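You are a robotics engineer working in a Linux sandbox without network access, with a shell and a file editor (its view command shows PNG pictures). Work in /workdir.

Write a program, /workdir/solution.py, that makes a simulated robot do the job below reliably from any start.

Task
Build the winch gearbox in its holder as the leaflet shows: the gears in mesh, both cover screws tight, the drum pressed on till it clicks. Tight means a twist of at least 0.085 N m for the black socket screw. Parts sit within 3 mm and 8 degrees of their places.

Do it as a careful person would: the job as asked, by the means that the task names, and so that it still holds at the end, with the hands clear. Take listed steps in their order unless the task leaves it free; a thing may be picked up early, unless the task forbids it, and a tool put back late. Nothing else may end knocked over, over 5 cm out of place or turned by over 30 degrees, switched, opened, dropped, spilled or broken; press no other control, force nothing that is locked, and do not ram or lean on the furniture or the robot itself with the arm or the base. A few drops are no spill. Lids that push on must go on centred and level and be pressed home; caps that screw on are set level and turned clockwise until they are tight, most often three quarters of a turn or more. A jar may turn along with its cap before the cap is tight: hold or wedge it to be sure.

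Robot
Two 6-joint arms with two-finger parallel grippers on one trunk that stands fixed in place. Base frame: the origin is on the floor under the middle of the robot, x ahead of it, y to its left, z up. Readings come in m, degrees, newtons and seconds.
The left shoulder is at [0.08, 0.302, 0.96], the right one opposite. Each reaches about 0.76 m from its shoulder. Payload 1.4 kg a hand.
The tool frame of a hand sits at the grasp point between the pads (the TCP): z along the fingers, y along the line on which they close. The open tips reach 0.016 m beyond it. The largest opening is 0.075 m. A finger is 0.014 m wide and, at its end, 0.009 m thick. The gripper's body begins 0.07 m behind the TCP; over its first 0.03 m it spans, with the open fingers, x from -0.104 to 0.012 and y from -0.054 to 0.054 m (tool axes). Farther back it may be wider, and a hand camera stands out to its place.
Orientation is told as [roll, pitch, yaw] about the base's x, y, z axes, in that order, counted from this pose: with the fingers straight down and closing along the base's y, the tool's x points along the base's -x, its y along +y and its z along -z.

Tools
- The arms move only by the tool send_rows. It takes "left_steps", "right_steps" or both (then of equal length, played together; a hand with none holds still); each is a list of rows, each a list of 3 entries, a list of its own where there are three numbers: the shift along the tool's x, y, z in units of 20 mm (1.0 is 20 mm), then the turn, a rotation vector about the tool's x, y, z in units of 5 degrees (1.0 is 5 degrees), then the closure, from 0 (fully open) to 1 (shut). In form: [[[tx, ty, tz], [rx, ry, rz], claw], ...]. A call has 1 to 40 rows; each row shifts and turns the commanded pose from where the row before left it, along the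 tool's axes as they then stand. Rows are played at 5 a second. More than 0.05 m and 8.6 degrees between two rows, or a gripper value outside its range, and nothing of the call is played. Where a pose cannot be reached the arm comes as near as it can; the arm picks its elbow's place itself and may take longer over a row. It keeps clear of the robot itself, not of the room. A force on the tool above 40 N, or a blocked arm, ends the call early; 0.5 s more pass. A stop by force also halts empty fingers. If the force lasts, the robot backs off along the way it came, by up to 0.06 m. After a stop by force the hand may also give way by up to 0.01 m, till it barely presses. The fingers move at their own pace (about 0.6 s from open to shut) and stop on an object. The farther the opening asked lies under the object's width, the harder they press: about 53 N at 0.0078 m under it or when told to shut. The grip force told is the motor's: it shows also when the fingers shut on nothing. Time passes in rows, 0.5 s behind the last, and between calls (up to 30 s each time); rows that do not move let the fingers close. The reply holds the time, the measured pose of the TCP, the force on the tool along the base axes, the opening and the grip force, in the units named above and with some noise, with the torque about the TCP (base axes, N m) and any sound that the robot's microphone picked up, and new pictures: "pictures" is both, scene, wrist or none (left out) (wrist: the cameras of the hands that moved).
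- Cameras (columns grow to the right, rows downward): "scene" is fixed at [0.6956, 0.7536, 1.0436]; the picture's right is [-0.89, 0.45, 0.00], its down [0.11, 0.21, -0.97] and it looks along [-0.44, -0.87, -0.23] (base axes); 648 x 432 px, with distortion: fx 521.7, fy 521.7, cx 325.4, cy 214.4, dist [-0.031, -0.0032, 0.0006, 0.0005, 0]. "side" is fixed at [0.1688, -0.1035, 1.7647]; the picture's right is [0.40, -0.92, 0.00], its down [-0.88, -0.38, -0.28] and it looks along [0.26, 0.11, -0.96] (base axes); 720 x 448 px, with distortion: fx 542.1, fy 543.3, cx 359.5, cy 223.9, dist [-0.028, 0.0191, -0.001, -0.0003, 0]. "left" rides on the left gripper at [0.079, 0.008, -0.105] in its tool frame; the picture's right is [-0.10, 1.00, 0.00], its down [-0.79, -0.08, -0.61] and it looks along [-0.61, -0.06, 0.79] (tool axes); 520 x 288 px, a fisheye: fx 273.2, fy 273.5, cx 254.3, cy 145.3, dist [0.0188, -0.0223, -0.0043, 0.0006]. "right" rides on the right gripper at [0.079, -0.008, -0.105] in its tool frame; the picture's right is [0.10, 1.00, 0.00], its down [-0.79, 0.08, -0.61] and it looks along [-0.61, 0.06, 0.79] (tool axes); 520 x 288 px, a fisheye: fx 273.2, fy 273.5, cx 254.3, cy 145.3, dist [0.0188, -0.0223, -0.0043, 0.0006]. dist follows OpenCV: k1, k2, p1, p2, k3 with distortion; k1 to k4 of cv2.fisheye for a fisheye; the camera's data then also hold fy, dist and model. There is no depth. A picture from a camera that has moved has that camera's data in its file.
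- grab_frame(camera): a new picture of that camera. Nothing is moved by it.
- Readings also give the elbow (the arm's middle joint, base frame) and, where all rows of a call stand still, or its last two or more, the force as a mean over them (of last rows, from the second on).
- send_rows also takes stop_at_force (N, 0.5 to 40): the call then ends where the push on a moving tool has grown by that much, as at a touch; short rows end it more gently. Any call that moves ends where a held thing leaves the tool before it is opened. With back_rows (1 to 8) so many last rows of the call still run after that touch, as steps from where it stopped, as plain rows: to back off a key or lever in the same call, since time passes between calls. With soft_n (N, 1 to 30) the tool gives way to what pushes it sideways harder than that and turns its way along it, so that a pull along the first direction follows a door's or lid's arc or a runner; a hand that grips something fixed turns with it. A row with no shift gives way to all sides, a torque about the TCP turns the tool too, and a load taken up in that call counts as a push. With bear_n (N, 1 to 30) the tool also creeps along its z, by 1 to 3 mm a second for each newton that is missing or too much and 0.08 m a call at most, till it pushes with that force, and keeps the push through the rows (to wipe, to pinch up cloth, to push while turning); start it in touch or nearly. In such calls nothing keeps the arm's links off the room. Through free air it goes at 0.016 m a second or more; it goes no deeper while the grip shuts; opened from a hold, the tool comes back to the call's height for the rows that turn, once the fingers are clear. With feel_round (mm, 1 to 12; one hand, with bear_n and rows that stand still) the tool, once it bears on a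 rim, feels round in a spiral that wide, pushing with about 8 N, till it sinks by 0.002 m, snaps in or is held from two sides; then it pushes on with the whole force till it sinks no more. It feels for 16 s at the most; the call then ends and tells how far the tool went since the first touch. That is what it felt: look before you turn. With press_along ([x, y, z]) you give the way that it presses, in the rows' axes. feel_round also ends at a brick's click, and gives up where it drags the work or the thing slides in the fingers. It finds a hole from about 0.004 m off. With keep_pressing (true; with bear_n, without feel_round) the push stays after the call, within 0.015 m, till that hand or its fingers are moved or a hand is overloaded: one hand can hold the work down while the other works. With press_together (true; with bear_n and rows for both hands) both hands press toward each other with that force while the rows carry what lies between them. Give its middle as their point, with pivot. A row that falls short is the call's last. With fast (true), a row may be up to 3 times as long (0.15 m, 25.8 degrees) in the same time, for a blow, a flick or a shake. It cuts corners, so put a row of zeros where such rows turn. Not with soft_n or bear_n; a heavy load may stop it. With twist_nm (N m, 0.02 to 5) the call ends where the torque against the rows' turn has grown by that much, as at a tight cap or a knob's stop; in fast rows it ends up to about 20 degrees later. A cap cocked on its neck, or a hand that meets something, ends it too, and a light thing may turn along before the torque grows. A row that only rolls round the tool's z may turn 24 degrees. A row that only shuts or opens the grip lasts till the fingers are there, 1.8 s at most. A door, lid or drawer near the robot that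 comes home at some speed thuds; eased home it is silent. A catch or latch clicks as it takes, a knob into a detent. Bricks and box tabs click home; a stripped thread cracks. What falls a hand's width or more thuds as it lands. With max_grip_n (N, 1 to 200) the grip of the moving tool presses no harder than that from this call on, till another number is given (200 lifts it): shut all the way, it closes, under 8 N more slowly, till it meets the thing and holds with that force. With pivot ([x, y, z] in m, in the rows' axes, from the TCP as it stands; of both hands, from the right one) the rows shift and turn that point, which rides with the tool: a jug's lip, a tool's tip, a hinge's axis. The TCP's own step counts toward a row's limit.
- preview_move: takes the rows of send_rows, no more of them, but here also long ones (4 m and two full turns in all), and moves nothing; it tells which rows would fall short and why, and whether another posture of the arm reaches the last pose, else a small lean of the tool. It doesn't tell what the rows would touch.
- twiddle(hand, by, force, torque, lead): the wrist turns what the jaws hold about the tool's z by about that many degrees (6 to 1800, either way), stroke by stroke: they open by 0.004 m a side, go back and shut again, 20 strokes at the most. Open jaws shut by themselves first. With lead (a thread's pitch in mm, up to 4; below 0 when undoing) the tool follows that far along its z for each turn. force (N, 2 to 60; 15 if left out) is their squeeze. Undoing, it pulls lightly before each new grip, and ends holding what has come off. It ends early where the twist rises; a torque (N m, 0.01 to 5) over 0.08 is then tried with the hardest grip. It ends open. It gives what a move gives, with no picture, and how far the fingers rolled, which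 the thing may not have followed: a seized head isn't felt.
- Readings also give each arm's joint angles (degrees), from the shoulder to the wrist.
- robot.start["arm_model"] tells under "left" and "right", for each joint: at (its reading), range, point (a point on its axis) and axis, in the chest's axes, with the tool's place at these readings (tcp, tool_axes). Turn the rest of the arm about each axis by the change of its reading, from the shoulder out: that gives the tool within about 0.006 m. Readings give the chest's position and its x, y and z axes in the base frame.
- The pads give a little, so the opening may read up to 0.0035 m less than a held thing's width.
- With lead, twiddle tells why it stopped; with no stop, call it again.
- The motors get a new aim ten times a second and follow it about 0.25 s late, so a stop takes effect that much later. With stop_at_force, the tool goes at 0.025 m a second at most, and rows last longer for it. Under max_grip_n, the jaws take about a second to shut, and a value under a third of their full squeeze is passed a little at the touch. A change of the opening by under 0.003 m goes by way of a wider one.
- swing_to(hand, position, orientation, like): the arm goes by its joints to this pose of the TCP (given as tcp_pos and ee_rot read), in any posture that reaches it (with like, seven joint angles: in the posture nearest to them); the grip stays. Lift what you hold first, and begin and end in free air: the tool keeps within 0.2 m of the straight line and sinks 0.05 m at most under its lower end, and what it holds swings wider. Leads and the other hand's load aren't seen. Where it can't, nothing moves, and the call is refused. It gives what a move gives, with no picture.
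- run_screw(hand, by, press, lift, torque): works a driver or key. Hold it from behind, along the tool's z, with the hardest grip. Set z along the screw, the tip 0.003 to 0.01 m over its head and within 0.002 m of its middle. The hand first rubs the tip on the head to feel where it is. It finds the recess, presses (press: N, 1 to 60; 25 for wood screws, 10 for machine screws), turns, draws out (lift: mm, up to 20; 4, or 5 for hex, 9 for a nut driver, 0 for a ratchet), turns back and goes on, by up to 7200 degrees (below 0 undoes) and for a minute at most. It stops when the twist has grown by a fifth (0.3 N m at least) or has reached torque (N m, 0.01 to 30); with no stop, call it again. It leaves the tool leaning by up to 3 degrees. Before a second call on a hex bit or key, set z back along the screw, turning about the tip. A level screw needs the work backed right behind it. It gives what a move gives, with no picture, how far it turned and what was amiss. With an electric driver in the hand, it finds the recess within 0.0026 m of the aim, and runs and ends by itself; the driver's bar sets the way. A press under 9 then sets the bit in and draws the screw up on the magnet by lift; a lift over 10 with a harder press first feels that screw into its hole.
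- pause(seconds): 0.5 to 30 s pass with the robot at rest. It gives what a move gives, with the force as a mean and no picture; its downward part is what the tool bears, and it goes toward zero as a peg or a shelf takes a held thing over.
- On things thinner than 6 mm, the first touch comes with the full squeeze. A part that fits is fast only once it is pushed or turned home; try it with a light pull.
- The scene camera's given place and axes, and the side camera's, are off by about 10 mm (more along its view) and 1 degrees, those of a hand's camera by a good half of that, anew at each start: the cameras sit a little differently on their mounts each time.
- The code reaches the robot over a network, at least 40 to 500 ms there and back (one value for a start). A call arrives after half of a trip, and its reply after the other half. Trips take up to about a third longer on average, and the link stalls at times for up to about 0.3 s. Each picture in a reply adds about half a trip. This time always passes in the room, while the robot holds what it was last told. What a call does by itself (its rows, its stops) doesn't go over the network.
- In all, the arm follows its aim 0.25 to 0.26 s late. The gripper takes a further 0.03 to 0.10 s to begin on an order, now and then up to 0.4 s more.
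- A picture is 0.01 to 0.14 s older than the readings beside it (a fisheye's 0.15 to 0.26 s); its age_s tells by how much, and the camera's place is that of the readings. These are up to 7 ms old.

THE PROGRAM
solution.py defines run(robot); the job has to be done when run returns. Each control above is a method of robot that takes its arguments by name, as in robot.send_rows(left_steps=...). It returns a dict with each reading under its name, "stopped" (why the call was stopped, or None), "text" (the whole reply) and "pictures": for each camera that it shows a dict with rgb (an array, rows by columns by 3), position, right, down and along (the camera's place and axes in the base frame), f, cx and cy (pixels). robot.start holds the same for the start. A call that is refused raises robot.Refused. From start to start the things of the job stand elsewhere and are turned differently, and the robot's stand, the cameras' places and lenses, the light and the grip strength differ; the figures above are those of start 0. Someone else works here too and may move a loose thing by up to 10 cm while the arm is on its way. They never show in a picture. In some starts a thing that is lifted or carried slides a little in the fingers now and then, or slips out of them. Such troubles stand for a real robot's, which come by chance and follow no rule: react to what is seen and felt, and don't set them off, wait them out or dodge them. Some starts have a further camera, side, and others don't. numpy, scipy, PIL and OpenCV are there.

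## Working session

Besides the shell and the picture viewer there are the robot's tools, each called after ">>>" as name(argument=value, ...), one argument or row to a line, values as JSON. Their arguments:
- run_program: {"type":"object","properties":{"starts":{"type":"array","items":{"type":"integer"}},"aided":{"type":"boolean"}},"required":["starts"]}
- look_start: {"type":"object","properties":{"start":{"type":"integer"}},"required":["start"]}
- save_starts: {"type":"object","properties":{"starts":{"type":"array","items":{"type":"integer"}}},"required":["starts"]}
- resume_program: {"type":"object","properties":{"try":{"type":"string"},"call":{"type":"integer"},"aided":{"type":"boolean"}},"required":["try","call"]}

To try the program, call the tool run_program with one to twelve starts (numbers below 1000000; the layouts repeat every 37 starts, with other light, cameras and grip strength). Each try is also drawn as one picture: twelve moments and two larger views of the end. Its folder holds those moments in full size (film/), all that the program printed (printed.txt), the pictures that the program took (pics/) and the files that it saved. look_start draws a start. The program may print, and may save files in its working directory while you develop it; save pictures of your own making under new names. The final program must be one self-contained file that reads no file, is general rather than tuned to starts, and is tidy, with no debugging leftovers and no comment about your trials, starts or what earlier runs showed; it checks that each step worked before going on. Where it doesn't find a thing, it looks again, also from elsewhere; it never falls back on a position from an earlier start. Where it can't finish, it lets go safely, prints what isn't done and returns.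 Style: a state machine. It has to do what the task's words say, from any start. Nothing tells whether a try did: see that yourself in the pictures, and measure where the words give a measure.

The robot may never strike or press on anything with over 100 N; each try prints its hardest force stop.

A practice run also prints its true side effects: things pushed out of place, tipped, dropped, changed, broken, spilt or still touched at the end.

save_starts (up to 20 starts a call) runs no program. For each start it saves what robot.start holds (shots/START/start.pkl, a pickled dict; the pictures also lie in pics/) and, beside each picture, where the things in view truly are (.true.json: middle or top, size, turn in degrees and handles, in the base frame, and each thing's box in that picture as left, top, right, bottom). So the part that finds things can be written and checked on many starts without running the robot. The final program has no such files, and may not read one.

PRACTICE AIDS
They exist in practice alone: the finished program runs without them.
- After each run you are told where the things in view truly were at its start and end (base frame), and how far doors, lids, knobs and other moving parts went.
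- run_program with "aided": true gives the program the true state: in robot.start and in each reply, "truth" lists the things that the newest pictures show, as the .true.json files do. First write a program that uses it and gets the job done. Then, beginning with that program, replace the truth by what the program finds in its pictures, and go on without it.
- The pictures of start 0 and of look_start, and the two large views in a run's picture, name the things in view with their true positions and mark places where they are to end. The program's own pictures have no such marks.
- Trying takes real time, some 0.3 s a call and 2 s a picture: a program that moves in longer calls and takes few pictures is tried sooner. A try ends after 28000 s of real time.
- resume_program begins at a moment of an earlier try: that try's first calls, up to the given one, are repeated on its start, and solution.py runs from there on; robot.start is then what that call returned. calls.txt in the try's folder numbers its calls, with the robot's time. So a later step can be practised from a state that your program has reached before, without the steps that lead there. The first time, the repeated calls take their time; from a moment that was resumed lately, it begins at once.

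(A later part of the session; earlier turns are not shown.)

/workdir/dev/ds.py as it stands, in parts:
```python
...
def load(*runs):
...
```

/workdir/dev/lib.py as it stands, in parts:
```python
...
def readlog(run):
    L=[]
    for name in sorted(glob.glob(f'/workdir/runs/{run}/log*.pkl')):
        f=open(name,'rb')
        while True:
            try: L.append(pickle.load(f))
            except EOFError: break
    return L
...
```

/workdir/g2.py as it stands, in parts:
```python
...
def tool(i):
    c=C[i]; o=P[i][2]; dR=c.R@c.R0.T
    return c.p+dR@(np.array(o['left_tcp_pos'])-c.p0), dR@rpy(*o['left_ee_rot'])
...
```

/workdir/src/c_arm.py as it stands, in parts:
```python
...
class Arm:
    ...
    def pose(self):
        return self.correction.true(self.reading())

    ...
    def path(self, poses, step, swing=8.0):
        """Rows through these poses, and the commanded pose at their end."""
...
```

```bash
cd /workdir && cat dev/shots.py dev/replay.py; cat src/b_shot.py; python3 dev/shots.py 034_start83:59,61,64,68
```

```text
import sys; sys.path.insert(0,'/workdir/dev')
from ds import *
ims=[]
for a in sys.argv[1:]:
    run,ns=a.split(':'); S=load(run)
    for n in map(int,ns.split(',')):
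        s=[s for s in S if s.n==n][0]; P=[]
        if s.thing is not None:
            p=s.tool@s.held if s.held is not None else s.thing; P.append((p@SHAPES[s.kind].outline(p.inv()@s.pose.p)[0][::2],(255,255,0)))
        im=overlay(s,P,1.15); cv2.putText(im,f'{run[9:]} {n} {s.who[0]} {s.kind} {"" if s.located else "UNLOC"}',(2,14),0,.5,(255,255,255)); ims.append(im)
sv('/workdir/v/a.png',tile(ims,3))
import sys,os,pickle,numpy as np
run=sys.argv[1]; d=f'/workdir/runs/{run}'
import glob; LOG=[]
for name in sorted(glob.glob(d+'/log*.pkl')):
    f=open(name,'rb')
    while True:
        try: LOG.append(pickle.load(f))
        except EOFError: break
os.makedirs('/tmp/rp_'+run,exist_ok=True); os.chdir('/tmp/rp_'+run)
G={'__name__':'sol'}; exec(compile(open(d+'/solution.py').read(),'sol','exec'),G)
class R:
    class Refused(Exception): pass
    start=LOG[0][2]; i=0
    def __getattr__(s,n):
        def f(**k):
            s.i+=1; assert LOG[s.i][0]==n,(s.i,n); return LOG[s.i][2]
        return f
G['previews']=lambda r:None
r=R(); out=[]; look=G['Arm'].look; P=lambda p: p and (p.p.copy(),p.R.copy())
def lk(self,picture=None):
    s=look(self,picture); J=G['JOB']; who=[sys._getframe(i).f_code.co_name for i in (1,2,3)]
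    if picture is None:
        pl=J.plan
        out.append(dict(n=r.i,who=who,hand=self.hand,rgb=s.rgb.astype(np.uint8),focal=s.focal,centre=s.centre,dist=s.dist,pose=P(s.pose),tool=P(s.tool),hidden=np.packbits(s.hidden),located=s.located,width=self.width,
            truth=LOG[r.i][2].get('truth'),kind=J.thing and J.thing.kind,thing=J.thing and P(J.thing.pose),held=P(J.held),case=P(J.bench.case),step=pl and pl.step and tuple(pl.step),level=sys._getframe(1).f_locals.get('level')))
    return s
fa=G['Bench'].find_again; finds=[]
def fa2(self,shots,lost):
    T=lambda ts:[(t.kind,P(t.pose)) for t in ts if t is not lost]
    finds.append(dict(n=r.i,count=len(shots),kind=lost.kind,was=P(lost.pose),loose=T(self.loose),fitted=T(self.fitted),case=P(self.case),block=P(self.block),rest=P(self.rest),ground=self.ground,mat=self.mat,bare=self.bare))
    return fa(self,shots,lost)
G['Bench'].find_again=fa2
G['Arm'].look=lk; G['show']=lambda *a,**k:None
G['run'](r); pickle.dump(dict(shots=out,finds=finds,truth0=LOG[0][2].get('truth')),open(f'/workdir/v/ds_{run}.pkl','wb')); print(run,len(out),r.i,len(LOG))
# --------------------------------------------------------------------------
# Pictures
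# --------------------------------------------------------------------------

def sample(image, uv):
    return cv2.remap(image, uv[..., 0].astype(np.float32), uv[..., 1].astype(np.float32),
                     cv2.INTER_CUBIC, borderMode=cv2.BORDER_REPLICATE)


def disc(radius):
    return cv2.getStructuringElement(cv2.MORPH_ELLIPSE, (2 * radius + 1,) * 2)


def grown(mask, radius):
    change = cv2.dilate if radius > 0 else cv2.erode
    return change(mask.astype(np.uint8), disc(abs(radius))) > 0


def camera_pose(picture):
    u, _, v = np.linalg.svd(np.array([picture['right'], picture['down'], picture['along']]).T)
    return Pose(picture['position'], u @ v)


class Shot:
    """A picture of a hand camera, with its fisheye lens and its place."""

    def __init__(self, picture, pose):
        self.rgb = picture['rgb'].astype(np.float32)
        self.focal = np.array([picture['f'], picture.get('fy', picture['f'])])
        self.centre = np.array([picture['cx'], picture['cy']])
        self.dist = np.array(picture['dist'], float)
        self.pose = pose
        self.tool = None
        self.located = False
        self.hidden = np.zeros(self.rgb.shape[:2], bool)
        self.mat_colour = np.array([62.0, 104.0, 92.0])

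    def labels(self):
        mat = mat_mask(self.rgb) & ~self.hidden
        if mat.sum() > 3000:
            self.mat_colour = np.median(self.rgb[mat], 0)
        return colour_labels(self.rgb, self.mat_colour)

    def coloured(self, names, crop=np.s_[:]):
        return np.array([name in names for name in COLOURS])[self.labels[crop]] & ~self.hidden[crop]

    def bend(self, theta):
        k, t = self.dist, theta * theta
        return 1 + t * (k[0] + t * (k[1] + t * (k[2] + t * k[3])))

    def project(self, points):
        local = (np.asarray(points) - self.pose.p) @ self.pose.R
        r = norm(local[..., :2]) + 1e-12
        theta = np.minimum(np.arctan2(r, local[..., 2]), 1.4)
        return local[..., :2] * (theta * self.bend(theta) / r)[..., None] * self.focal + self.centre

    def rays(self, uv):
        """Directions in the camera's own axes."""
        m = (np.asarray(uv, float) - self.centre) / self.focal
        theta = r = norm(m) + 1e-12
        for _ in range(6):
            theta = r / self.bend(theta)
        return np.concatenate([m * (np.sin(theta) / r)[..., None], np.cos(theta)[..., None]], -1)

    def on_level(self, uv, z):
        d = self.rays(uv) @ self.pose.R.T
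        return self.pose.p + d * ((z - self.pose.p[2]) / np.minimum(d[..., 2], -0.02))[..., None]

    def shows(self, uv, margin=3):
        """Which pixels lie in the picture and not behind the gripper."""
        h, w = self.hidden.shape
        u, v = np.rint(uv[..., 0]).astype(int), np.rint(uv[..., 1]).astype(int)
        inside = (u >= margin) & (u < w - margin) & (v >= margin) & (v < h - margin)
        return inside & ~self.hidden[np.clip(v, 0, h - 1), np.clip(u, 0, w - 1)]

    def paint(self, solids):
        """Mask of convex solids, each given by points on it."""
        mask = np.zeros(self.hidden.shape, np.uint8)
        for points in solids:
            hull = cv2.convexHull(np.rint(self.project(points) * 8).astype(np.int32))
            cv2.fillConvexPoly(mask, hull, 1, shift=3)
        return mask > 0

    def across(self, points, tangents):
        """Pixels of points on edges, and the directions across those edges."""
        uv = self.project(points)
        along = unit(self.project(points + tangents * 1e-4) - uv)
        return uv, np.c_[along[:, 1], -along[:, 0]]

    def edges(self, uv, normals, reach, image=None, sign=0):
        """Offset along each normal to the clearest edge within reach, and its contrast."""
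        image = self.rgb if image is None else image
        t = np.arange(-reach - 1, reach + 1.01, 0.5)
        line = uv[:, None] + normals[:, None] * t[None, :, None]
        aside = np.c_[-normals[:, 1], normals[:, 0]][:, None]
        strip = sum(sample(image, line + aside * a) for a in (-0.8, 0, 0.8)) / 3
        step = (strip[:, 2:] - strip[:, :-2]).reshape(len(uv), len(t) - 2, -1)
        size = norm(step) * (step.sum(2) * np.reshape(sign, (-1, 1)) >= 0)
        i = np.argmax(size[:, 1:-1] * np.exp(-(t[2:-2] / reach) ** 2 / 2), 1) + 1
        a, b, c = (size[np.arange(len(i)), i + k] for k in (-1, 0, 1))
        peak = np.clip((a - c) / np.minimum(a - 2 * b + c, -1e-6), -1, 1) / 4
        return t[1:-1][i] + peak, b * (b >= a) * (b >= c)


def mat_mask(rgb):
    r, g, b = cv2.split(cv2.GaussianBlur(rgb, (0, 0), 1.0) + 2)
    return (g > 1.15 * r) & (g > 0.93 * b) & (g > 30) & (b > 0.55 * g)


# Colours relative to the mat's: log of red over green, log of blue over green, log of the
# brightness; then how much each of these varies.
COLOURS = {
    'mat': (0.03, 0.00, 0.00, 0.08, 0.04, 0.35),
    'table': (0.62, -0.14, 0.40, 0.07, 0.06, 0.35),
    'beech': (0.69, -0.31, 0.25, 0.06, 0.08, 0.45),
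    'glass': (0.26, 0.12, 0.12, 0.07, 0.035, 0.20),
    'white': (0.46, 0.07, 0.55, 0.07, 0.05, 0.50),
    'grey': (0.46, 0.17, -0.25, 0.07, 0.06, 0.25),
    'black': (0.30, 0.12, -1.30, 0.25, 0.15, 0.42),
    'bronze': (0.75, -0.70, -0.10, 0.13, 0.28, 0.60),
    'orange': (1.07, -0.60, 0.00, 0.12, 0.25, 0.50),
    'red': (1.45, 0.07, -0.10, 0.20, 0.10, 0.50),
    'blue': (0.05, 0.80, 0.00, 0.14, 0.15, 0.50),
    'purple': (0.69, 0.66, 0.30, 0.10, 0.17, 0.45),
}


def colour_labels(rgb, mat_colour):
    """For each pixel, the number of the likeliest of COLOURS."""
    r, g, b = cv2.split(np.log((cv2.GaussianBlur(rgb, (0, 0), 0.7) + 3) / np.float32(mat_colour + 3)))
    features = (r - g, b - g, (r + g + b) / 3)
    costs = [sum(((f - c[k]) / c[k + 3]) ** 2 + 2 * np.log(c[k + 3]) for k, f in enumerate(features))
             for c in COLOURS.values()]
    return np.argmin(costs, 0).astype(np.uint8)


def grid_points(shot):
    """Pixels on the mat's lines, and the directions across those lines."""
    on_mat = grown(mat_mask(shot.rgb) & ~shot.hidden, -3)
    on_mat[:3] = on_mat[-3:] = on_mat[:, :3] = on_mat[:, -3:] = False
    light = cv2.GaussianBlur(np.log(shot.rgb @ np.float32([0.4, 0.4, 0.2]) + 8), (0, 0), 1.1)
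    gx, gy, xx, yy, xy = (cv2.Sobel(light, cv2.CV_32F, a, b) / (8 if a + b == 1 else 4)
                          for a, b in ((1, 0), (0, 1), (2, 0), (0, 2), (1, 1)))
    half = np.hypot((xx - yy) / 2, xy)
    sharp, flat = (xx + yy) / 2 - half, (xx + yy) / 2 + half
    angle = np.arctan2(-2 * xy, yy - xx) / 2
    t = -(gx * np.cos(angle) + gy * np.sin(angle)) / np.minimum(sharp, -1e-6)
    du, dv = t * np.cos(angle), t * np.sin(angle)
    ridge = on_mat & (sharp < -0.006) & (abs(du) < 0.55) & (abs(dv) < 0.55) & (abs(flat) < -0.6 * sharp)
    weight = np.where(on_mat & (sharp < 0), sharp * sharp, 0)
    c, s = (cv2.GaussianBlur(weight * f(2 * angle), (0, 0), 1.8)[ridge] for f in (np.cos, np.sin))
    v, u = np.nonzero(ridge)
    angle = np.arctan2(s, c) / 2
    return np.c_[u + du[ridge], v + dv[ridge]], np.c_[np.cos(angle), np.sin(angle)]


def locate_on_grid(shot, sigma):
    """The camera's pose that puts the mat's lines on multiples of GRID, and its covariance.

    sigma is how far off shot.pose may be (three radians, three metres). The fit starts on a
    patch and grows from there. None if the lines do not agree on a pose.
    """
    uv, normals = grid_points(shot)
    prior = shot.pose
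    spots = shot.on_level(uv, MAT)
    run = unit(shot.on_level(uv + normals[:, ::-1] * [-1, 1], MAT) - spots)
    keep = (norm(spots - prior.p) < 0.4) & (unit(spots - prior.p)[:, 2] < -0.3) & (abs(run).max(1) > 0.93)
    if keep.sum() < 120:
        return None
    uv, normals, spots, run = uv[keep], normals[keep], spots[keep], run[keep]
    rays, axis = shot.rays(uv), (abs(run[:, 0]) > abs(run[:, 1])).astype(int)
    rows = np.arange(len(uv))
    pixel = abs((shot.on_level(uv + normals, MAT) - spots)[rows, axis]) + 1e-5
    stiffness = np.diag(1 / np.square(sigma))

    seeds = spots[::max(1, len(spots) // 60)]
    patches = norm(spots[None] - seeds[:, None]) < 0.035
    waves = np.array([(patches & (axis == k)) @ np.exp(2j * np.pi * spots[:, k] / GRID) for k in (0, 1)])
    merit = abs(waves).min(0)
    best = None
    for _ in range(5):
        seed = np.argmax(merit)
        merit[norm(seeds - seeds[seed]) < 0.04] *= 0.3
        pose = prior.shifted(at(-np.angle(waves[:, seed]) * GRID / 2 / np.pi, 0))
        away = norm(spots - seeds[seed])
        for radius in (35, 35, 45, 55, 70, 85, 100, 130, 170, 220, 500, 999, 999, 999, 999):
            d = rays @ pose.R.T
            arm = d * ((MAT - pose.p[2]) / d[:, 2])[:, None]
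            miss = wrap((pose.p + arm)[rows, axis], GRID) / pixel
            slope = np.eye(3)[axis] - np.outer(d[rows, axis] / d[:, 2], UP)
            J = np.c_[cross(arm, slope), slope] / pixel[:, None]
            scale = 0.7 if radius == 999 else np.maximum(2 * MM / pixel, 0.7)
            weight = (away < radius * MM) / (1 + (miss / scale) ** 2) ** 2
            H = (J.T * weight) @ J + stiffness
            pose = pose.nudged(-np.linalg.solve(H, J.T @ (weight * miss) + stiffness @ pose.minus(prior)))
        share = np.mean(abs(miss) < 0.7)
        if best is None or share > best[0]:
            best = share, pose, np.linalg.inv(H)
        if share > 0.8:
            break
    share, pose, covariance = best
    if share < 0.6:
        return None
    return pose.shifted(at(-np.round((pose.p - prior.p) / GRID) * GRID, 0)), covariance


# --------------------------------------------------------------------------
# The gripper's shape, in the tool frame
# --------------------------------------------------------------------------

OPENING = 0.075
TIP = 12.5 * MM                     # how far the fingertips reach beyond the TCP
BACK = 7 * MM                       # the fingers' face toward the camera
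FINGER_Z = np.array([12.5, 4.5, -3.5, -11.5, -19.5, -33.5, -48.5, -59, -72]) * MM
FINGER_THICK = np.array([2.06, 3.47, 4.92, 6.23, 9.05, 15.0, 21.2, 26, 27]) * MM
FINGER_FRONT = np.array([[7, -0.7, 12.5], [-3.5, -0.66, 12.5], [-13.85, -0.48, 2.5], [-22.5, -0.12, -7.5],
                         [-31.4, 0.54, -17.5], [-40.8, 1.2, -27.5], [-68, 2, -47], [-104, 3, -57],
                         [-104, 3, -72]]) * MM


def finger_outline(width):
    """Points and tangents on the outline of both open fingers, as their camera sees it."""
    def outer(z):
        return np.c_[np.full(len(z), BACK), np.interp(-z, -FINGER_Z, FINGER_THICK), z]

    def front(s):
        return np.array([np.interp(s, range(len(FINGER_FRONT)), c) for c in FINGER_FRONT.T]).T

    z, s = np.linspace(11, -48, 30) * MM, np.linspace(0.2, 5, 25)
    points = np.r_[outer(z), front(s), [[BACK, 0.7 * MM, TIP]] * 3] + [0, width / 2, 0]
    tangents = unit(np.r_[outer(z - MM) - outer(z + MM), front(s - 0.05) - front(s + 0.05), [[0, 1, 0]] * 3])
    return np.r_[points, points * [1, -1, 1]], np.r_[tangents, -tangents * [1, -1, 1]]


def finger_sections(width):
    """The four corners of each finger at each height of FINGER_Z."""
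    front = np.interp(-FINGER_Z, -FINGER_FRONT[1:, 2], FINGER_FRONT[1:, 0])
    one = np.array([[[x, width / 2 + y, z] for x in (BACK, f) for y in (-0.6 * MM, t)]
                    for z, t, f in zip(FINGER_Z, FINGER_THICK, front)])
    return one, one * [1, -1, 1]


def gripper_mask(shot, tool, width):
    solids = [tool @ finger[k:k + 2].reshape(-1, 3)
              for finger in finger_sections(width) for k in range(len(FINGER_Z) - 1)]
    solids += [tool @ np.array([[x, y + dy, z] for x in (0.012, -0.104) for dy in (0, 0.02)
                                for z in (-0.064, -0.09)]) for y in np.arange(-0.07, 0.06, 0.02)]
    return grown(shot.paint(solids), 2)


def camera_on_tool(pictures, nominal, width):
    """Where the camera truly sits on the tool, from the fingers' outline in its pictures."""
    points, tangents = finger_outline(width)
    shots = [Shot(picture, nominal) for picture in pictures]
    view = shots[0]
    light = np.mean([cv2.GaussianBlur(np.log(s.rgb.max(2) + 10), (0, 0), 2) for s in shots], 0)

    def contrast(shift):
        view.pose = nominal.shifted(shift)
        uv, normals = view.across(points, tangents)
        outside, inside = sample(light, np.stack([uv + 3 * normals, uv - 3 * normals]))
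        return np.clip(outside - inside, -0.4, 0.4).sum()

    steps = np.arange(-12, 13) * 2 * MM
    shifts = np.stack(np.meshgrid(steps, steps[4:-4], steps), -1).reshape(-1, 3)
    pose = nominal.shifted(max(shifts[norm(shifts) < 0.028], key=contrast))
    stiffness = np.diag(1 / np.square([0.007] * 3 + [0.008] * 3))
    for reach in (6, 4, 3, 2, 2, 2):
        view.pose = pose
        uv, normals = view.across(points, tangents)
        J = np.zeros((len(uv), 6))
        for k in range(6):
            view.pose = pose.nudged(np.eye(6)[k] * 1e-5)
            J[:, k] = ((view.project(points) - uv) * normals).sum(1) / 1e-5
        H, g = stiffness.copy(), -stiffness @ pose.minus(nominal)
        for shot in shots:
            offset, strength = shot.edges(uv, normals, reach, sign=1)
            weight = np.clip(strength / 20, 0, 1) ** 2 / (1 + (offset * 4 / reach) ** 2) * 8 / len(shots)
            H += (J.T * weight) @ J
            g += J.T @ (weight * offset)
        pose = pose.nudged(np.linalg.solve(H, g))
    return pose
```

View /workdir/v/a.png

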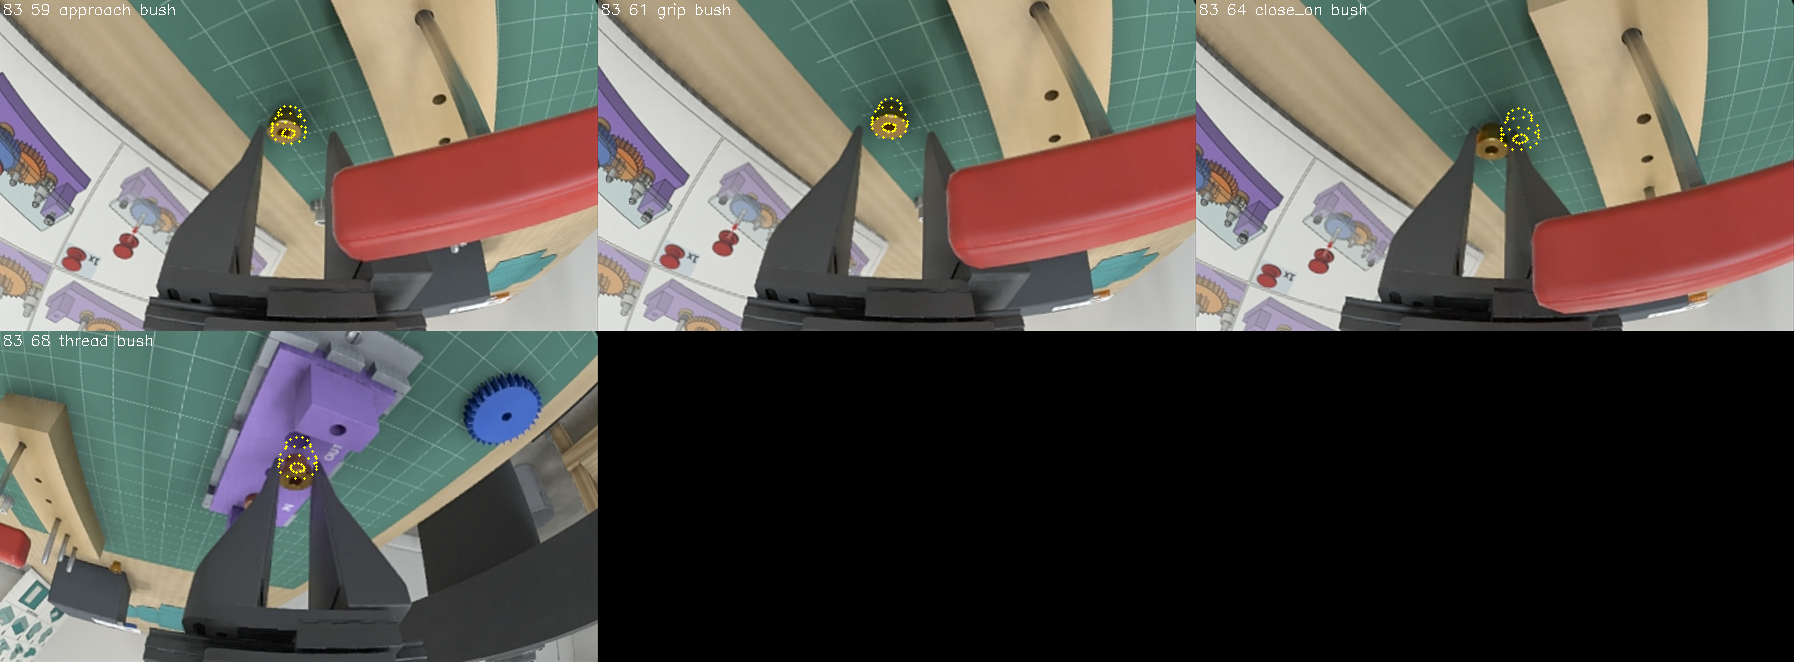

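```bash
cd /workdir && cat src/e_relief.py src/f_bench.py
```

```text
# --------------------------------------------------------------------------
# Room for the gripper
# --------------------------------------------------------------------------

# What each finger touches with: boxes of (lower end, upper end, front, thickness), tool frame.
FINGER_BOXES = np.array([[15.8, 4.3, -6.5, 9.3], [4.3, -11.2, -33, 10.3], [-11.2, -13.4, -33, 16],
                         [-13.4, -33, -54, 18.3], [-33, -47, -83, 24], [-47, -70, -104, 27]]) * MM
HEEL = np.array([7.5, 0, 15.8]) * MM        # the fingertips' corner toward the camera
TOE = np.array([-6.5, 0, 15.8]) * MM        # and the one away from it
BODY_BOXES = np.array([[[-104, -54, -100], [12, 54, -70]], [[-80, -36, -200], [-8, 36, -100]],
                       [[0, -14, -135], [80, 14, -112]], [[68, -24, -142], [95, 24, -100]],
                       [[95, -24, -142], [110, 24, -112]]]) * MM


def box_skin(low, high, step):
    """Points on the faces of a box."""
    counts = np.ceil((np.array(high) - low) / step).astype(int) + 1
    index = np.indices(counts).reshape(3, -1).T
    index = index[((index == 0) | (index == counts - 1)).any(1)]
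    return low + index * (np.array(high) - low) / (counts - 1)


@functools.lru_cache(maxsize=None)
def gripper_skin(width):
    """Points on the gripper at this opening."""
    half = width / 2
    finger = [box_skin([front, half, top], [HEEL[0], half + thick, end], 4 * MM if end > -0.02 else 7 * MM)
              for end, top, front, thick in FINGER_BOXES]
    finger = np.concatenate(finger)
    return np.concatenate([finger, finger * [1, -1, 1]] + [box_skin(*b, 9 * MM) for b in BODY_BOXES])


@functools.lru_cache(maxsize=None)
def headroom(width):
    """The room that each point of gripper_skin is to keep under it."""
    return np.interp(-gripper_skin(width)[:, 2], np.array([-5, -4, 30, 70]) * MM, np.array([0, 1.5, 3, 8]) * MM)


def tips_at(point, R):
    """The tool's pose with the fingertips' lowest corner level with point, and their pads over it."""
    tilt = Pose(point, R).tilt
    corner, ahead = (HEEL, 1) if tilt > -1 else (TOE, -1)
    return Pose(point + cross(UP, R[:, 1]) * ahead * np.interp(abs(tilt), (0, 20), (6.5, 4)) * MM - R @ corner, R)


class Relief:
    """The height of everything on the table, in cells of a millimetre."""
    CORNER, SIZE = np.array([0.0, -0.55]), (900, 1150)
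    MARGINS = (1, 2, 3, 5, 8, 12)

    def __init__(self, ground, solids):
        """ground is a coarser map of heights in millimetres; solids are sets of points."""
        heights = cv2.resize(ground, self.SIZE[::-1], interpolation=cv2.INTER_NEAREST)
        layer = np.zeros_like(heights)
        for points in sorted(solids, key=lambda points: points[:, 2].max()):
            cells = np.rint((points[:, :2] - self.CORNER)[:, ::-1] / MM * 8).astype(np.int32)
            cv2.fillConvexPoly(layer, cv2.convexHull(cells), round((points[:, 2].max() - TABLE) / MM), shift=3)
        self.layers = {m: cv2.dilate(np.maximum(heights, layer), disc(m)) for m in self.MARGINS}

    def under(self, points, margin):
        cells = np.rint((points[..., :2] - self.CORNER) / MM).astype(int)
        rows, columns = (np.clip(cells[..., k], 0, self.SIZE[k] - 1) for k in (0, 1))
        return TABLE + self.layers[margin][rows, columns] * MM

    def room(self, pose, *widths):
        """Millimetres that the gripper has to its sides at this pose, at each opening; 0 if none."""
        points = pose @ np.concatenate([gripper_skin(w) for w in widths])
        points[:, 2] -= np.concatenate([headroom(w) for w in widths])
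        room = 0
        for margin in self.MARGINS:
            if (points[:, 2] < self.under(points, margin)).any():
                break
            room = margin
        return room

    def lift(self, points):
        """How far the points have to rise to pass over everything."""
        return (self.under(points, self.MARGINS[-1]) - points[..., 2]).max()

    def seen(self, eye, points):
        """The share of the points to which the eye has a clear line."""
        way = np.arange(6, 135, 3)[:, None, None] * MM
        lines = points + unit(eye - points) * way
        return np.mean((lines[..., 2] > self.under(lines, 1) - MM).all(0))


# --------------------------------------------------------------------------
# Finding what is on the table
# --------------------------------------------------------------------------

WOOD = ('beech', 'table', 'bronze')
DARK = ('black', 'grey')
STEEL = ('grey', 'white', 'black', 'glass')
COLOURS_OF = {'bush': ('bronze',), 'short shaft': STEEL, 'long shaft': STEEL, 'spacer': DARK,
              'orange gear': ('orange',), 'pinion': ('white',), 'blue gear': ('blue',),
              'cover': ('glass',), 'screw': DARK, 'drum': ('red',)}
CELL = 2 * MM
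CELLS = np.stack(np.meshgrid(*(c + (np.arange(n // 2) + 0.5) * CELL for c, n in zip(Relief.CORNER, Relief.SIZE)),
                             [0.0], indexing='ij'), -1)[:, :, 0]


def cell_of(points):
    return tuple(np.clip(((points[..., :2] - Relief.CORNER) / CELL).astype(int), 0, np.array(CELLS.shape[:2]) - 1).T)


class Thing:
    """A part of the gearbox, and where it is."""

    def __init__(self, kind, pose):
        self.kind, self.pose = kind, pose
        self.examined = False       # whether it has been measured from two sides where it is

    @property
    def shape(self):
        return SHAPES[self.kind]

    def solids(self):
        return [self.pose @ solid for solid in self.shape.solids()]

    @property
    def middle(self):
        return self.pose @ at((0, 0), self.shape.height / 2)

    @property
    def underside(self):
        return (self.pose @ self.shape.skin())[:, 2].min()

    @property
    def lean(self):
        return np.degrees(np.arccos(np.clip(self.pose.R[2, 2], -1, 1)))

    @property
    def upright(self):
        return self.lean < 8

    def on_level(self, z):
        return Thing(self.kind, self.pose.shifted(UP * (z - self.underside)))

    def rested(self, z=TABLE):
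        """Itself as it will lie when it is let go on a level face."""
        lean = min(LEANS[self.kind], key=lambda lean: abs(lean - self.lean))
        x, y, _ = self.pose.R[:, 2]
        return laid(self.kind, self.middle, np.degrees(np.arctan2(-y, -x)) if lean else self.pose.yaw, lean).on_level(z)

    def reverse(self):
        """Takes its other end for its foot."""
        self.pose = self.pose @ Pose([0, 0, self.shape.height], turn([np.pi, 0, 0]))

    def likeness(self, shot):
        return likeness(shot, self.solids(), COLOURS_OF[self.kind])


def laid(kind, middle, yaw, lean):
    """A thing whose foot is swung from under its middle toward the heading yaw."""
    R = spin(yaw) @ turn([0, -np.radians(lean), 0])
    return Thing(kind, Pose(middle - R[:, 2] * SHAPES[kind].height / 2, R))


def bearings(kind, middle, leans):
    """A thing of this kind in all the ways in which it could lie with these leans."""
    return [laid(kind, middle, yaw, lean) for lean in leans for yaw in range(0, 360, 30 if lean % 180 else 360)]


def likeness(shot, solids, colours):
    """How well a silhouette agrees with the pixels of these colours, from 0 to 1.

    Also gives how many of its pixels are in view, their share, and how far the colours lie off it.
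    """
    corners = shot.project(np.concatenate(solids))
    low = np.maximum(corners.min(0) - 8, 0).astype(int)
    high = np.minimum(corners.max(0) + 9, shot.hidden.shape[::-1]).astype(int)
    if (high - low < 12).any():
        return 0.0, 0, 0, np.zeros(2)
    crop = np.s_[low[1]:high[1], low[0]:high[0]]
    whole = shot.paint(solids)[crop]
    inside = whole & ~shot.hidden[crop]
    own = shot.coloured(colours, crop) & grown(whole, 4)
    if inside.sum() < 0.25 * whole.sum() or not (own & inside).any():
        return 0.0, 0, 0, np.zeros(2)
    found = own | (inside & shot.coloured(STEEL, crop))
    offset = np.mean(np.nonzero(found), 1) - np.mean(np.nonzero(inside), 1)
    score = (found & inside).sum() / (found | inside).sum() * min(1, 1.6 * own[inside].mean())
    return score, inside.sum(), inside.sum() / whole.sum(), offset[::-1]


def agreement(shots, solids, colours):
    """The likeness in the two best of the pictures that show the solids large enough."""
    scores = [score * min(1, pixels / 60) for score, pixels, *_ in (likeness(s, solids, colours) for s in shots)]
    return np.mean(sorted(scores)[-2:])


def centred(shot, thing):
    """The thing, shifted on its level till it lies on its colour in the picture."""
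    for _ in range(3):
        middle = thing.middle
        way = shot.on_level(shot.project(middle) + thing.likeness(shot)[3], middle[2]) - middle
        thing = Thing(thing.kind, thing.pose.shifted(way))
    return thing


def shaft_fit(shot, pose, doubt):
    """A shaft's pose in the block, the share of its edges found, and that of a long one's upper end."""
    pose, share = align(shot, above(SHAPES['short shaft'], BLOCK_TOP - HOLE_FLOOR + 2 * MM), pose,
                        freedom((0.7, 0.7, 0), (doubt, doubt, 0)), 1.5)
    upper = above(SHAPES['long shaft'], SHAPES['short shaft'].height + 3 * MM)
    return pose, share, align(shot, upper, pose, freedom((0.3, 0.3, 0)))[1]


def match(shots, thing):
    """How well a thing agrees with all of these pictures."""
    scores = [score * np.sqrt(share) for score, _, share, _ in (thing.likeness(shot) for shot in shots)]
    return sum(scores) / (len(shots) + 0.3) - max(0, TABLE - thing.underside) / 0.02


def climb(shots, thing, free):
    """The pose near the thing's that agrees best with the pictures; if free, also in height and lean."""
    def moved(terms):
        return laid(thing.kind, terms[:3], *terms[3:])

    terms = np.r_[thing.middle, thing.pose.yaw, thing.lean]
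    steps = np.diag([MM, MM, MM * free, 5 * (free or thing.lean % 179 > 1), 5 * free])
    score = match(shots, thing)
    for scale in (3, 3, 1.5, 1.5, 0.7, 0.7, 0.3):
        for step in [way * step * scale for step in steps[steps.any(1)] for way in (1, -1)]:
            while (better := match(shots, moved(terms + step))) > score:
                score, terms = better, terms + step
    yaw, lean = terms[3], wrap(terms[4])
    return laid(thing.kind, terms[:3], yaw + 180 * (lean < 0), abs(lean))


def edge_share(shots, thing):
    """The share of its edges that the nearest pictures show."""
    return np.mean([align(shot, thing.shape.outline, centred(shot, thing).pose, freedom(shifts=(1, 1, 0)))[1]
                    for shot in nearest_views(shots, thing.middle[None])] or [0])


def top_view(shots, colours, z, farthest=0.5):
    """For each of CELLS, the share of the views that show these colours at that height; -1 if none."""
    votes, total = np.zeros((2,) + CELLS.shape[:2], np.float32)
    for shot in shots:
        way = CELLS + (UP * z - shot.pose.p)
        near = (norm(way) < farthest) & (way @ shot.pose.R[:, 2] > 0.5 * norm(way))
        uv = shot.project(way[near] + shot.pose.p)
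        seen = shot.shows(uv)
        near[near] = seen
        u, v = np.rint(uv[seen]).astype(int).T
        weight = norm(way[near]) ** -3
        votes[near] += weight * shot.coloured(colours)[v, u]
        total[near] += weight
    return np.where(total > 0, votes / (total + 1e-9), -1)


def find_slab(view, half):
    """The level frame of the rectangle that stands out best in a top view, and how well."""
    reach = int((norm(half) + 0.012) / CELL)
    spots = np.dstack(np.meshgrid(*[np.arange(-reach, reach + 1) * CELL] * 2, indexing='ij'))
    best = Pose([0, 0, TABLE]), 0.0
    for yaw in range(-90, 90, 3):
        beyond = (abs(spots @ spin(yaw)[:2, :2]) - half).max(2)
        inside, around = beyond < 0, (beyond > 0) & (beyond < 0.01)
        merit = cv2.filter2D(np.maximum(view, 0), -1, np.float32(inside / inside.sum() - around / around.sum()))
        if merit.max() > best[1]:
            best = Pose(at(CELLS[np.unravel_index(merit.argmax(), merit.shape)], TABLE), spin(yaw)), merit.max()
    return best


def nearest_views(shots, points):
    """The two pictures that show the points best."""
    rated = [(shot.shows(shot.project(points)).mean(), norm(shot.pose.p - points.mean(0)), shot) for shot in shots]
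    return [shot for share, _, shot in sorted(rated, key=lambda r: r[1] / (r[0] ** 2 + 1e-6))[:2] if share > 0.5]


def fit_slab(shots, outline, pose, turns=(0, 180)):
    """The best fit of an outline near a rough pose, which may be the wrong way round."""
    fits = []
    for yaw in turns:
        fit, shares = Pose(pose.p, spin(yaw) @ pose.R), [0.0]
        for k, shot in enumerate(nearest_views(shots, pose @ outline(UP)[0])):
            fit, share = align(shot, outline, fit, freedom((0, 0, 2), (3, 3, 0)), 0 if k else 2.5)
            shares.append(share)
        fits.append((fit, np.mean(shares[1:] or shares)))
    return max(fits, key=lambda fit: fit[1])


def find_case(shots):
    pose, merit = find_slab(top_view(shots, ('purple',), TABLE + FLOOR, 0.35), CASE_HALF)
    if merit < 0.3:
        return None
    pose, share = fit_slab(shots, case_outline, pose)
    filled = max(likeness(shot, [pose @ solid for solid in CASE_SOLIDS], ('purple',))[0] for shot in shots)
    return pose if share > 0.5 and filled > 0.8 else None


def covers(pose, half, point):
    return (abs((pose.inv() @ point)[:2]) < half).all()


class Bench:
    """The table as far as it is known: the case, the parts, and all that is in the way."""

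    def __init__(self):
        self.case = self.block = self.rest = None
        self.loose, self.fitted = [], []
        self.ground = np.zeros(CELLS.shape[:2], np.uint8)
        self.mat = self.bare = np.zeros(CELLS.shape[:2], bool)

    def fixtures(self):
        groups = (self.case, CASE_SOLIDS + HOLDER), (self.block, [BLOCK, KEY_STEM, KEY_HANDLE]), (self.rest, REST_BARS)
        return [TRUNK] + [pose @ solid for pose, solids in groups if pose for solid in solids]

    def relief(self, without=()):
        things = [thing for thing in self.loose + self.fitted if thing not in without]
        return Relief(self.ground, self.fixtures() + [solid for thing in things for solid in thing.solids()])

    def of_kind(self, kind):
        return [thing for thing in self.loose if thing.kind == kind]

    def at_place(self, place):
        """The fitted parts on the axis at this place of the case."""
        axis = self.case @ at((0, place), 0)
        return [thing for thing in self.fitted if norm((thing.pose.p - axis)[:2]) < 4 * MM]

    def with_moved(self, thing, there):
        """The bench as it would be with a loose thing at another place."""
        bench = copy.copy(self)
        bench.loose = [there if other is thing else other for other in self.loose]
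        return bench

    def swap_names(self, thing, kind):
        """The thing has proved to be of this kind, so one that was taken for such is of its kind."""
        others = self.of_kind(kind)
        if others:
            others[0].kind, others[0].pose = thing.kind, Pose(at(others[0].middle, others[0].underside))
        thing.kind = kind
        self.loose.append(self.loose.pop(self.loose.index(thing)))

    def find_again(self, shots, lost):
        """Looks for one thing in new pictures; whether it was found."""
        self.loose = [thing for thing in self.loose if thing is not lost]
        if lost.kind == 'cover':
            found = self.sight_cover(shots)
        else:
            found = lost.kind in SHAFTS and self.sightings(shots, [lost.kind]) or self.sight_fallen(shots, lost.kind)
        if found:
            lost.pose = found[0].pose
        self.loose.append(lost)
        return bool(found)

    def read(self, shots, wanted):
        """Takes in a round of pictures. wanted are the kinds of the parts that are not fitted yet."""
        self.read_ground(shots)
        self.read_block(shots)
        self.loose = self.sight_cover(shots) if 'cover' in wanted else []
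        self.loose += self.sightings(shots, wanted)
        for kind in wanted:
            if kind != 'cover' and len(self.of_kind(kind)) < wanted.count(kind):
                self.loose += self.sight_fallen(shots, kind)

    def read_block(self, shots):
        """The block is found by the red key that stands at one of its ends."""
        key = find_slab(top_view(shots, ('red',), TABLE + KEY_HANDLE[:, 2].mean()), KEY_HANDLE.max(0)[:2] - (0, KEY_HOLE))[0]
        guesses = [key @ Pose([0, 0, 0], spin(yaw + half)) @ Pose([0, -KEY_HOLE, 0])
                   for yaw in (-6, -3, 0, 3, 6) for half in (0, 180)]
        fits = [fit_slab(shots, block_outline, guess, (0,)) for guess in guesses + [self.block] if guess]
        pose, share = max(fits, key=lambda fit: fit[1] + agreement(shots, [fit[0] @ BLOCK], WOOD))
        if share > 0.25:
            self.block = pose

    def shafts_in_block(self, shots):
        """A rating for each length of shaft in each hole of the block that holds one."""
        for y in BLOCK_HOLES:
            pose = Pose(self.block @ at((0, y), HOLE_FLOOR))
            fits = [shaft_fit(shot, pose, 1) for shot in nearest_views(shots, pose.p[None] + UP * 0.04)]
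            if fits and np.mean([fit[1] for fit in fits]) > 0.42:
                yield 1.5, Thing('short shaft', pose)
                yield 1.5 + np.mean([fit[2] for fit in fits]), Thing('long shaft', pose)

    def sight_cover(self, shots):
        """The cover, on its rest or flat on the table."""
        found = []
        for z in (REST_TOP, 0) if self.rest else (REST_TOP,):
            pose, merit = find_slab(top_view(shots, ('glass',), TABLE + z + 4 * MM), CASE_HALF)
            if merit > 0.3:
                found.append(fit_slab(shots, SHAPES['cover'].outline, pose.shifted(UP * z)))
        if not found:
            return []
        pose = max(found, key=lambda fit: fit[1])[0]
        if pose.p[2] > TABLE + REST_TOP / 2:
            self.rest = pose.shifted(-UP * REST_TOP)
        return [Thing('cover', pose)]

    def read_ground(self, shots):
        """Maps the mat, the bare table, and the height of the large things that stand on it.

        Dark things count as boxes; white ones, like the leaflet, rise away from the robot.
        """
        teal, wood, dark, white = (top_view(shots, colours, MAT) for colours in
                                   (('mat',), ('table', 'beech'), DARK, ('white',)))
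        _, patches, stats, _ = cv2.connectedComponentsWithStats(np.uint8(grown(grown(teal > 0.5, -2), 4)))
        if len(stats) < 2:
            raise Trouble('the cutting mat is not in view')
        self.mat = grown(patches == 1 + stats[1:, cv2.CC_STAT_AREA].argmax(), -2)
        self.bare = self.mat | (wood > 0.3)
        near, right = np.percentile(CELLS[self.bare][:, :2], 0.3, axis=0)
        other = (teal >= 0) & (teal + wood < 0.12) & (CELLS[..., 0] > near + 0.015) & (CELLS[..., 1] > right + 0.015)
        boxes = grown(grown(other & (dark > 0.5), -9), 9)
        _, patches = cv2.connectedComponents(np.uint8(grown(grown(other & ~boxes, -7), 7)))
        slopes = (np.bincount(patches.ravel(), white.ravel() > 0.6) * CELL ** 2 > 0.003)[patches] & (patches > 0)
        depth = np.zeros(slopes.shape)
        for k in range(1, len(depth)):
            depth[k] = np.where(slopes[k] | ((teal[k] < 0) & (depth[k - 1] > 0)), depth[k - 1] + CELL, 0)
        heights = np.maximum(np.where(depth > 0, 1.45 * depth + 8 * MM, 0), grown(boxes, 13) * 0.08)
        self.ground = np.minimum(heights / MM, 255).astype(np.uint8)

    def floor_at(self, point):
        """The height on which a part stands at this point; None where none is to be expected."""
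        for cover in self.of_kind('cover'):
            if covers(cover.pose, CASE_HALF - 2 * MM, point):
                return cover.pose.p[2] + cover.shape.height
        if covers(self.case, HOLDER_HALF, point) or (self.block and covers(self.block, BLOCK_HALF, point)):
            return None
        return TABLE

    def on_table(self, thing):
        """Whether the thing has bare table around it, or stands on the cover."""
        around = ring(thing.shape.radius + 9 * MM, 0, 24, thing.middle)[0]
        return thing.pose.p[2] > TABLE + 5 * MM or self.bare[cell_of(around)].mean() > 0.45

    def blobs(self, shots, kind):
        """Places for a thing of this kind under the blobs of its colour, each with its nearest picture."""
        shape, found = SHAPES[kind], []
        floors = {TABLE} | {cover.pose.p[2] + cover.shape.height for cover in self.of_kind('cover')}
        for shot in shots:
            mask = grown(grown(shot.coloured(COLOURS_OF[kind]), 1), -1)
            _, _, stats, centres = cv2.connectedComponentsWithStats(np.uint8(mask))
            for z in floors:
                feet = shot.on_level(centres[1:], z + shape.height / 2) - UP * shape.height / 2
                away = norm(feet - shot.pose.p)
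                size = stats[1:, cv2.CC_STAT_AREA] * (away / shot.focal[0]) ** 2
                size /= shape.radius * (1.8 * shape.radius + shape.height)
                for k in np.nonzero((away < 0.42) & (size > 0.25) & (size < 2.5))[0]:
                    thing = Thing(kind, Pose(at(feet[k], z)))
                    if self.floor_at(thing.pose.p) == z and self.on_table(thing):
                        found.append((away[k] / min(size[k], 0.7), thing, shot))
        kept = []
        for _, thing, shot in sorted(found, key=lambda blob: blob[0]):
            if sum(norm(thing.pose.p - other.pose.p) < 6 * MM for other, _ in kept) < 2:
                kept.append((thing, shot))
        return kept

    def sightings(self, shots, wanted):
        """The likeliest places of the wanted parts as they are laid out, apart from the known things."""
        rated = list(self.shafts_in_block(shots)) if self.block else []
        for kind in sorted(set(wanted) - {'cover', *SHAFTS}):
            for thing, shot in self.blobs(shots, kind):
                for bearing in bearings(kind, thing.middle, LEANS[kind][:2 if kind == 'screw' else 1]):
                    guess = centred(shot, bearing.on_level(thing.pose.p[2]))
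                    if guess.likeness(shot)[0] < 0.35:
                        continue
                    colour = agreement(shots, guess.solids(), COLOURS_OF[kind])
                    if colour > 0.3:
                        rated.append((edge_share(shots, guess) + 0.3 * colour - 0.05 * (not guess.upright), guess))
        found, wanted = [], list(wanted)
        for score, thing in sorted(rated, key=lambda pair: -pair[0]):
            apart = all(norm((thing.middle - other.middle)[:2]) > thing.shape.radius + other.shape.radius
                        for other in found + self.loose if other.kind != 'cover')
            if score > 0.35 and apart and thing.kind in wanted:
                wanted.remove(thing.kind)
                found.append(thing)
        return found

    def without_known(self, shot):
        """The picture with the colours of what is known to be there hidden."""
        pale = ('grey', 'white', 'glass')
        groups = [(thing.solids(), pale if thing.kind == 'cover' else COLOURS_OF[thing.kind] + STEEL)
                  for thing in self.loose + self.fitted]
        for pose, solids, colours in ((self.case, HOLDER, STEEL), (self.block, [BLOCK], WOOD), (self.rest, REST_BARS, WOOD),
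                                      (self.block, [KEY_STEM, KEY_HANDLE], STEEL + ('red',))):
            if pose:
                groups.append(([pose @ ((s[:, None] + s) / 2).reshape(-1, 3) for s in solids], colours))
        plain = copy.copy(shot)
        plain.labels = shot.labels
        for solids, colours in groups:
            plain.hidden = plain.hidden | grown(shot.paint(solids), 2) & shot.coloured(colours)
        return plain

    def spots_of(self, shots, kind):
        """Points over the table at which the pictures agree on a blob of this kind's colour."""
        shape, spots = SHAPES[kind], []
        table = grown(grown(self.bare, 25), -25) & (self.ground == 0)
        masks = [grown(grown(shot.coloured(COLOURS_OF[kind]), -1), 1) for shot in shots]
        blurred = [cv2.GaussianBlur(np.float32(mask), (0, 0), 2.5) for mask in masks]
        for shot, mask in zip(shots, masks):
            _, _, stats, centres = cv2.connectedComponentsWithStats(np.uint8(mask))
            for area, centre in zip(stats[1:, cv2.CC_STAT_AREA], centres[1:]):
                points = shot.on_level(centre, TABLE + np.arange(3, 60, 2) * MM)
                away = norm(points[0] - shot.pose.p)
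                size = area * (away / shot.focal[0]) ** 2 / (shape.radius * (1.8 * shape.radius + shape.height))
                if away < 0.42 and 0.2 < size < 3 and table[cell_of(points[0])]:
                    support = sum(sample(image, view.project(points)[None])[0] * view.shows(view.project(points))
                                  for view, image in zip(shots, blurred)) - 3 * (points[:, 2] - TABLE)
                    spots.append((support.max() * min(size, 0.7), points[support.argmax()]))
        kept = []
        for _, spot in sorted(spots, key=lambda spot: -spot[0]):
            if all(norm(spot - other) > 6 * MM for other in kept):
                kept.append(spot)
        return kept[:8]

    def sight_fallen(self, shots, kind):
        """A part that may lie anywhere and in any way, in a list; that is empty if none is in view."""
        relief, rated = self.relief(), []
        shots = [self.without_known(shot) for shot in shots]
        for spot in self.spots_of(shots, kind):
            views = sorted((shot for shot in shots if shot.shows(shot.project(spot))
                            and relief.seen(shot.pose.p, spot[None] + UP * 3 * MM)),
                           key=lambda shot: norm(shot.pose.p - spot))[:3]
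            guesses = []
            for z in {TABLE, relief.under(spot, 1)} if views else ():
                for lean in LEANS[kind]:
                    starts = [centred(views[0], thing.on_level(z)) for thing in bearings(kind, spot, [lean])]
                    guesses.append(climb(views, max(starts, key=lambda thing: match(views, thing)), False))
            rated += [(match(views, thing) + edge_share(views, thing) - 0.04 * (not thing.upright), thing) for thing in guesses]
            if len(views) > 1:
                starts = bearings(kind, spot, LEANS[kind])
                thing = climb(views, max(starts, key=lambda thing: match(views, thing)), True)
                if relief.under(thing.pose @ thing.shape.skin(), 2).max() > max(thing.underside, TABLE) + 3 * MM:
                    rated.append((match(views, thing) + edge_share(views, thing) - 0.12, thing))
        return [thing for score, thing in sorted(rated, key=lambda pair: -pair[0])[:1] if score > 0.7]
```

```bash
cd /workdir && cat dev/ds.py; grep -n "KEY_\|BLOCK" src/d_shapes.py; W=330 ./lg.sh 034_start83 35 35 | head -1; cat > /tmp/q2.py <<'E'
import sys; sys.path.insert(0,'/workdir/dev')
from ds import *
S=load('034_start83'); log=readlog('034_start83')
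print([(t['name'],t['centre'],t.get('yaw'),t.get('size')) for t in log[59][2]['truth'] if 'key' in t['name'] or 'block' in t['name'] or 'rack' in t['name']])
for n in (58,59,60,61,62,63,64):
    o=log[n][2]; print(n,o['right_tcp_pos'],o['right_ee_rot'],o['right_wrist_force'],o['right_wrist_torque'],o['right_joint angles'])
for n in (59,61,64):
    s=[s for s in S if s.n==n][0]; print(n,s.tool.p,s.tool.yaw,s.tool.tilt,s.tool.roll, s.pose.p)
E
python3 /tmp/q2.py
```

```text
from lib import *
NAMES={'bush':'bush','short shaft':'short steel','long shaft':'long steel','spacer':'spacer','orange gear':'orange','pinion':'pinion','blue gear':'blue','cover':'gearbox cover','screw':'socket screw','drum':'drum','case':'gearbox case'}
def load(*runs):
    out=[]
    for run in runs:
        D=pickle.load(open(f'/workdir/v/ds_{run}.pkl','rb')); S=[]
        for d in D['shots']:
            s=Shot.__new__(Shot); s.__dict__=dict(d); s.rgb=d['rgb'].astype(np.float32); s.hidden=np.unpackbits(d['hidden']).reshape(288,520)>0; s.mat_colour=np.array([62.,104,92]); s.run=run
            for k in ('pose','tool','thing','held','case'): setattr(s,k,d[k] and Pose(*d[k]))
            s.step=d['step'] and Step(*d['step']); S.append(s)
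        c0=[np.array(t['centre'])-s.case.p for s in S for t in s.truth or [] if 'gearbox case' in t['name'] and s.case]
        shift=at(np.mean(c0[:12],0),0)
        for s in S: s.shift=shift
        out+=S
    return out
def true_of(s,kind,near):
    c=[t for t in s.truth or [] if NAMES[kind] in t['name']]
    if not c: return None
    t=min(c,key=lambda t:norm(np.array(t['centre'])-s.shift-near))
    return np.array(t['centre'])-s.shift-UP*(SHAPES[kind].height/2), t['tilt']
def mm(v): return np.round(np.asarray(v)*1e3,1)
84:BLOCK_HALF, BLOCK_TOP, HOLE_FLOOR = np.array([26, 104]) * MM, 24 * MM, 8 * MM
85:BLOCK_HOLES, KEY_HOLE = np.array([85, 51, 17, -17, -51]) * MM, -85 * MM
86:BLOCK = box(BLOCK_HALF, 0, BLOCK_TOP)
87:KEY_STEM = box((5 * MM, 5 * MM), 0, 80 * MM, (0, KEY_HOLE))
88:KEY_HANDLE = box((34 * MM, 8 * MM), 78 * MM, 94 * MM, (0, KEY_HOLE))
151:    corners = [at(corner * BLOCK_HALF, BLOCK_TOP) for corner in CORNERS]
153:    return joined(edges + [ring(3.3 * MM, BLOCK_TOP, 12, (0, y)) for y in BLOCK_HOLES])
35 case [320.2 -99.8 740 ] 0.04 block [476.4 18.7 740 ] cover [538 -197 750] long shaft [476 36 748] short shaft [474 104 748] short shaft [475 70 748] blue gear [227 -185 740] orange gear [397 -318 740] spacer [306 21 740] drum [428 -169 740] pinion [570 81 740] bush [395 1 740] screw [218 4 740] bush [550 -18 740] bush [441 19
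[('drilled parts block', [0.486, 0.018, 0.752], -88.0, [0.208, 0.052, 0.024]), ('red-handled hex key', [0.489, -0.068, 0.789], -88.0, [0.016, 0.068, 0.09])]
58 [0.5544, -0.0125, 0.782] [-1.8, -22.2, 62.3] [4.8, 2.1, -0.1] [-0.02, 0.05, 0.04] [29.4, 73.6, 0.0, 33.0, 53.5, 79.7, -30.7]
59 [0.5541, -0.0129, 0.7813] [-1.8, -22.2, 62.2] [4.1, 1.7, -0.5] [-0.01, -0.02, 0.0] [29.4, 73.6, 0.0, 33.1, 53.5, 79.7, -30.7]
60 [0.5623, -0.01, 0.7796] [-2.3, -23.3, 62.1] [-3.8, -2.6, 0.3] [-0.03, -0.05, -0.01] [29.2, 76.3, 0.0, 28.4, 54.3, 79.6, -30.5]
61 [0.5623, -0.01, 0.7796] [-2.3, -23.3, 62.1] [-4.1, -1.5, 0.4] [0.06, -0.03, 0.03] [29.2, 76.3, 0.0, 28.4, 54.3, 79.6, -30.5]
62 [0.564, -0.0116, 0.7717] [-1.5, -22.9, 61.6] [-4.4, -1.5, -1.2] [0.0, -0.03, -0.03] [28.9, 79.9, 0.0, 22.8, 57.0, 79.2, -30.5]
63 [0.564, -0.0116, 0.7716] [-1.6, -22.8, 61.6] [-0.5, -1.0, 0.5] [0.02, -0.01, 0.02] [28.9, 80.0, 0.0, 22.6, 57.1, 79.2, -30.5]
64 [0.5639, -0.0116, 0.7716] [-1.5, -22.8, 61.6] [-0.9, -0.4, 0.5] [-0.01, 0.0, 0.02] [28.9, 80.0, 0.0, 22.6, 57.1, 79.2, -30.5]
59 [ 0.5421 -0.0247  0.774 ] 60.15148949696141 19.075655460648804 0.020869929080997458 [ 0.4953 -0.1261  0.8527]
61 [ 0.5475 -0.0213  0.7724] 59.96284233096701 20.216529663380257 -0.48255765004964646 [ 0.499  -0.1235  0.8489]
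64 [ 0.5627 -0.0251  0.7636] 59.844191380921814 19.73773910337998 0.19541312109444764 [ 0.5152 -0.1272  0.8409]
```

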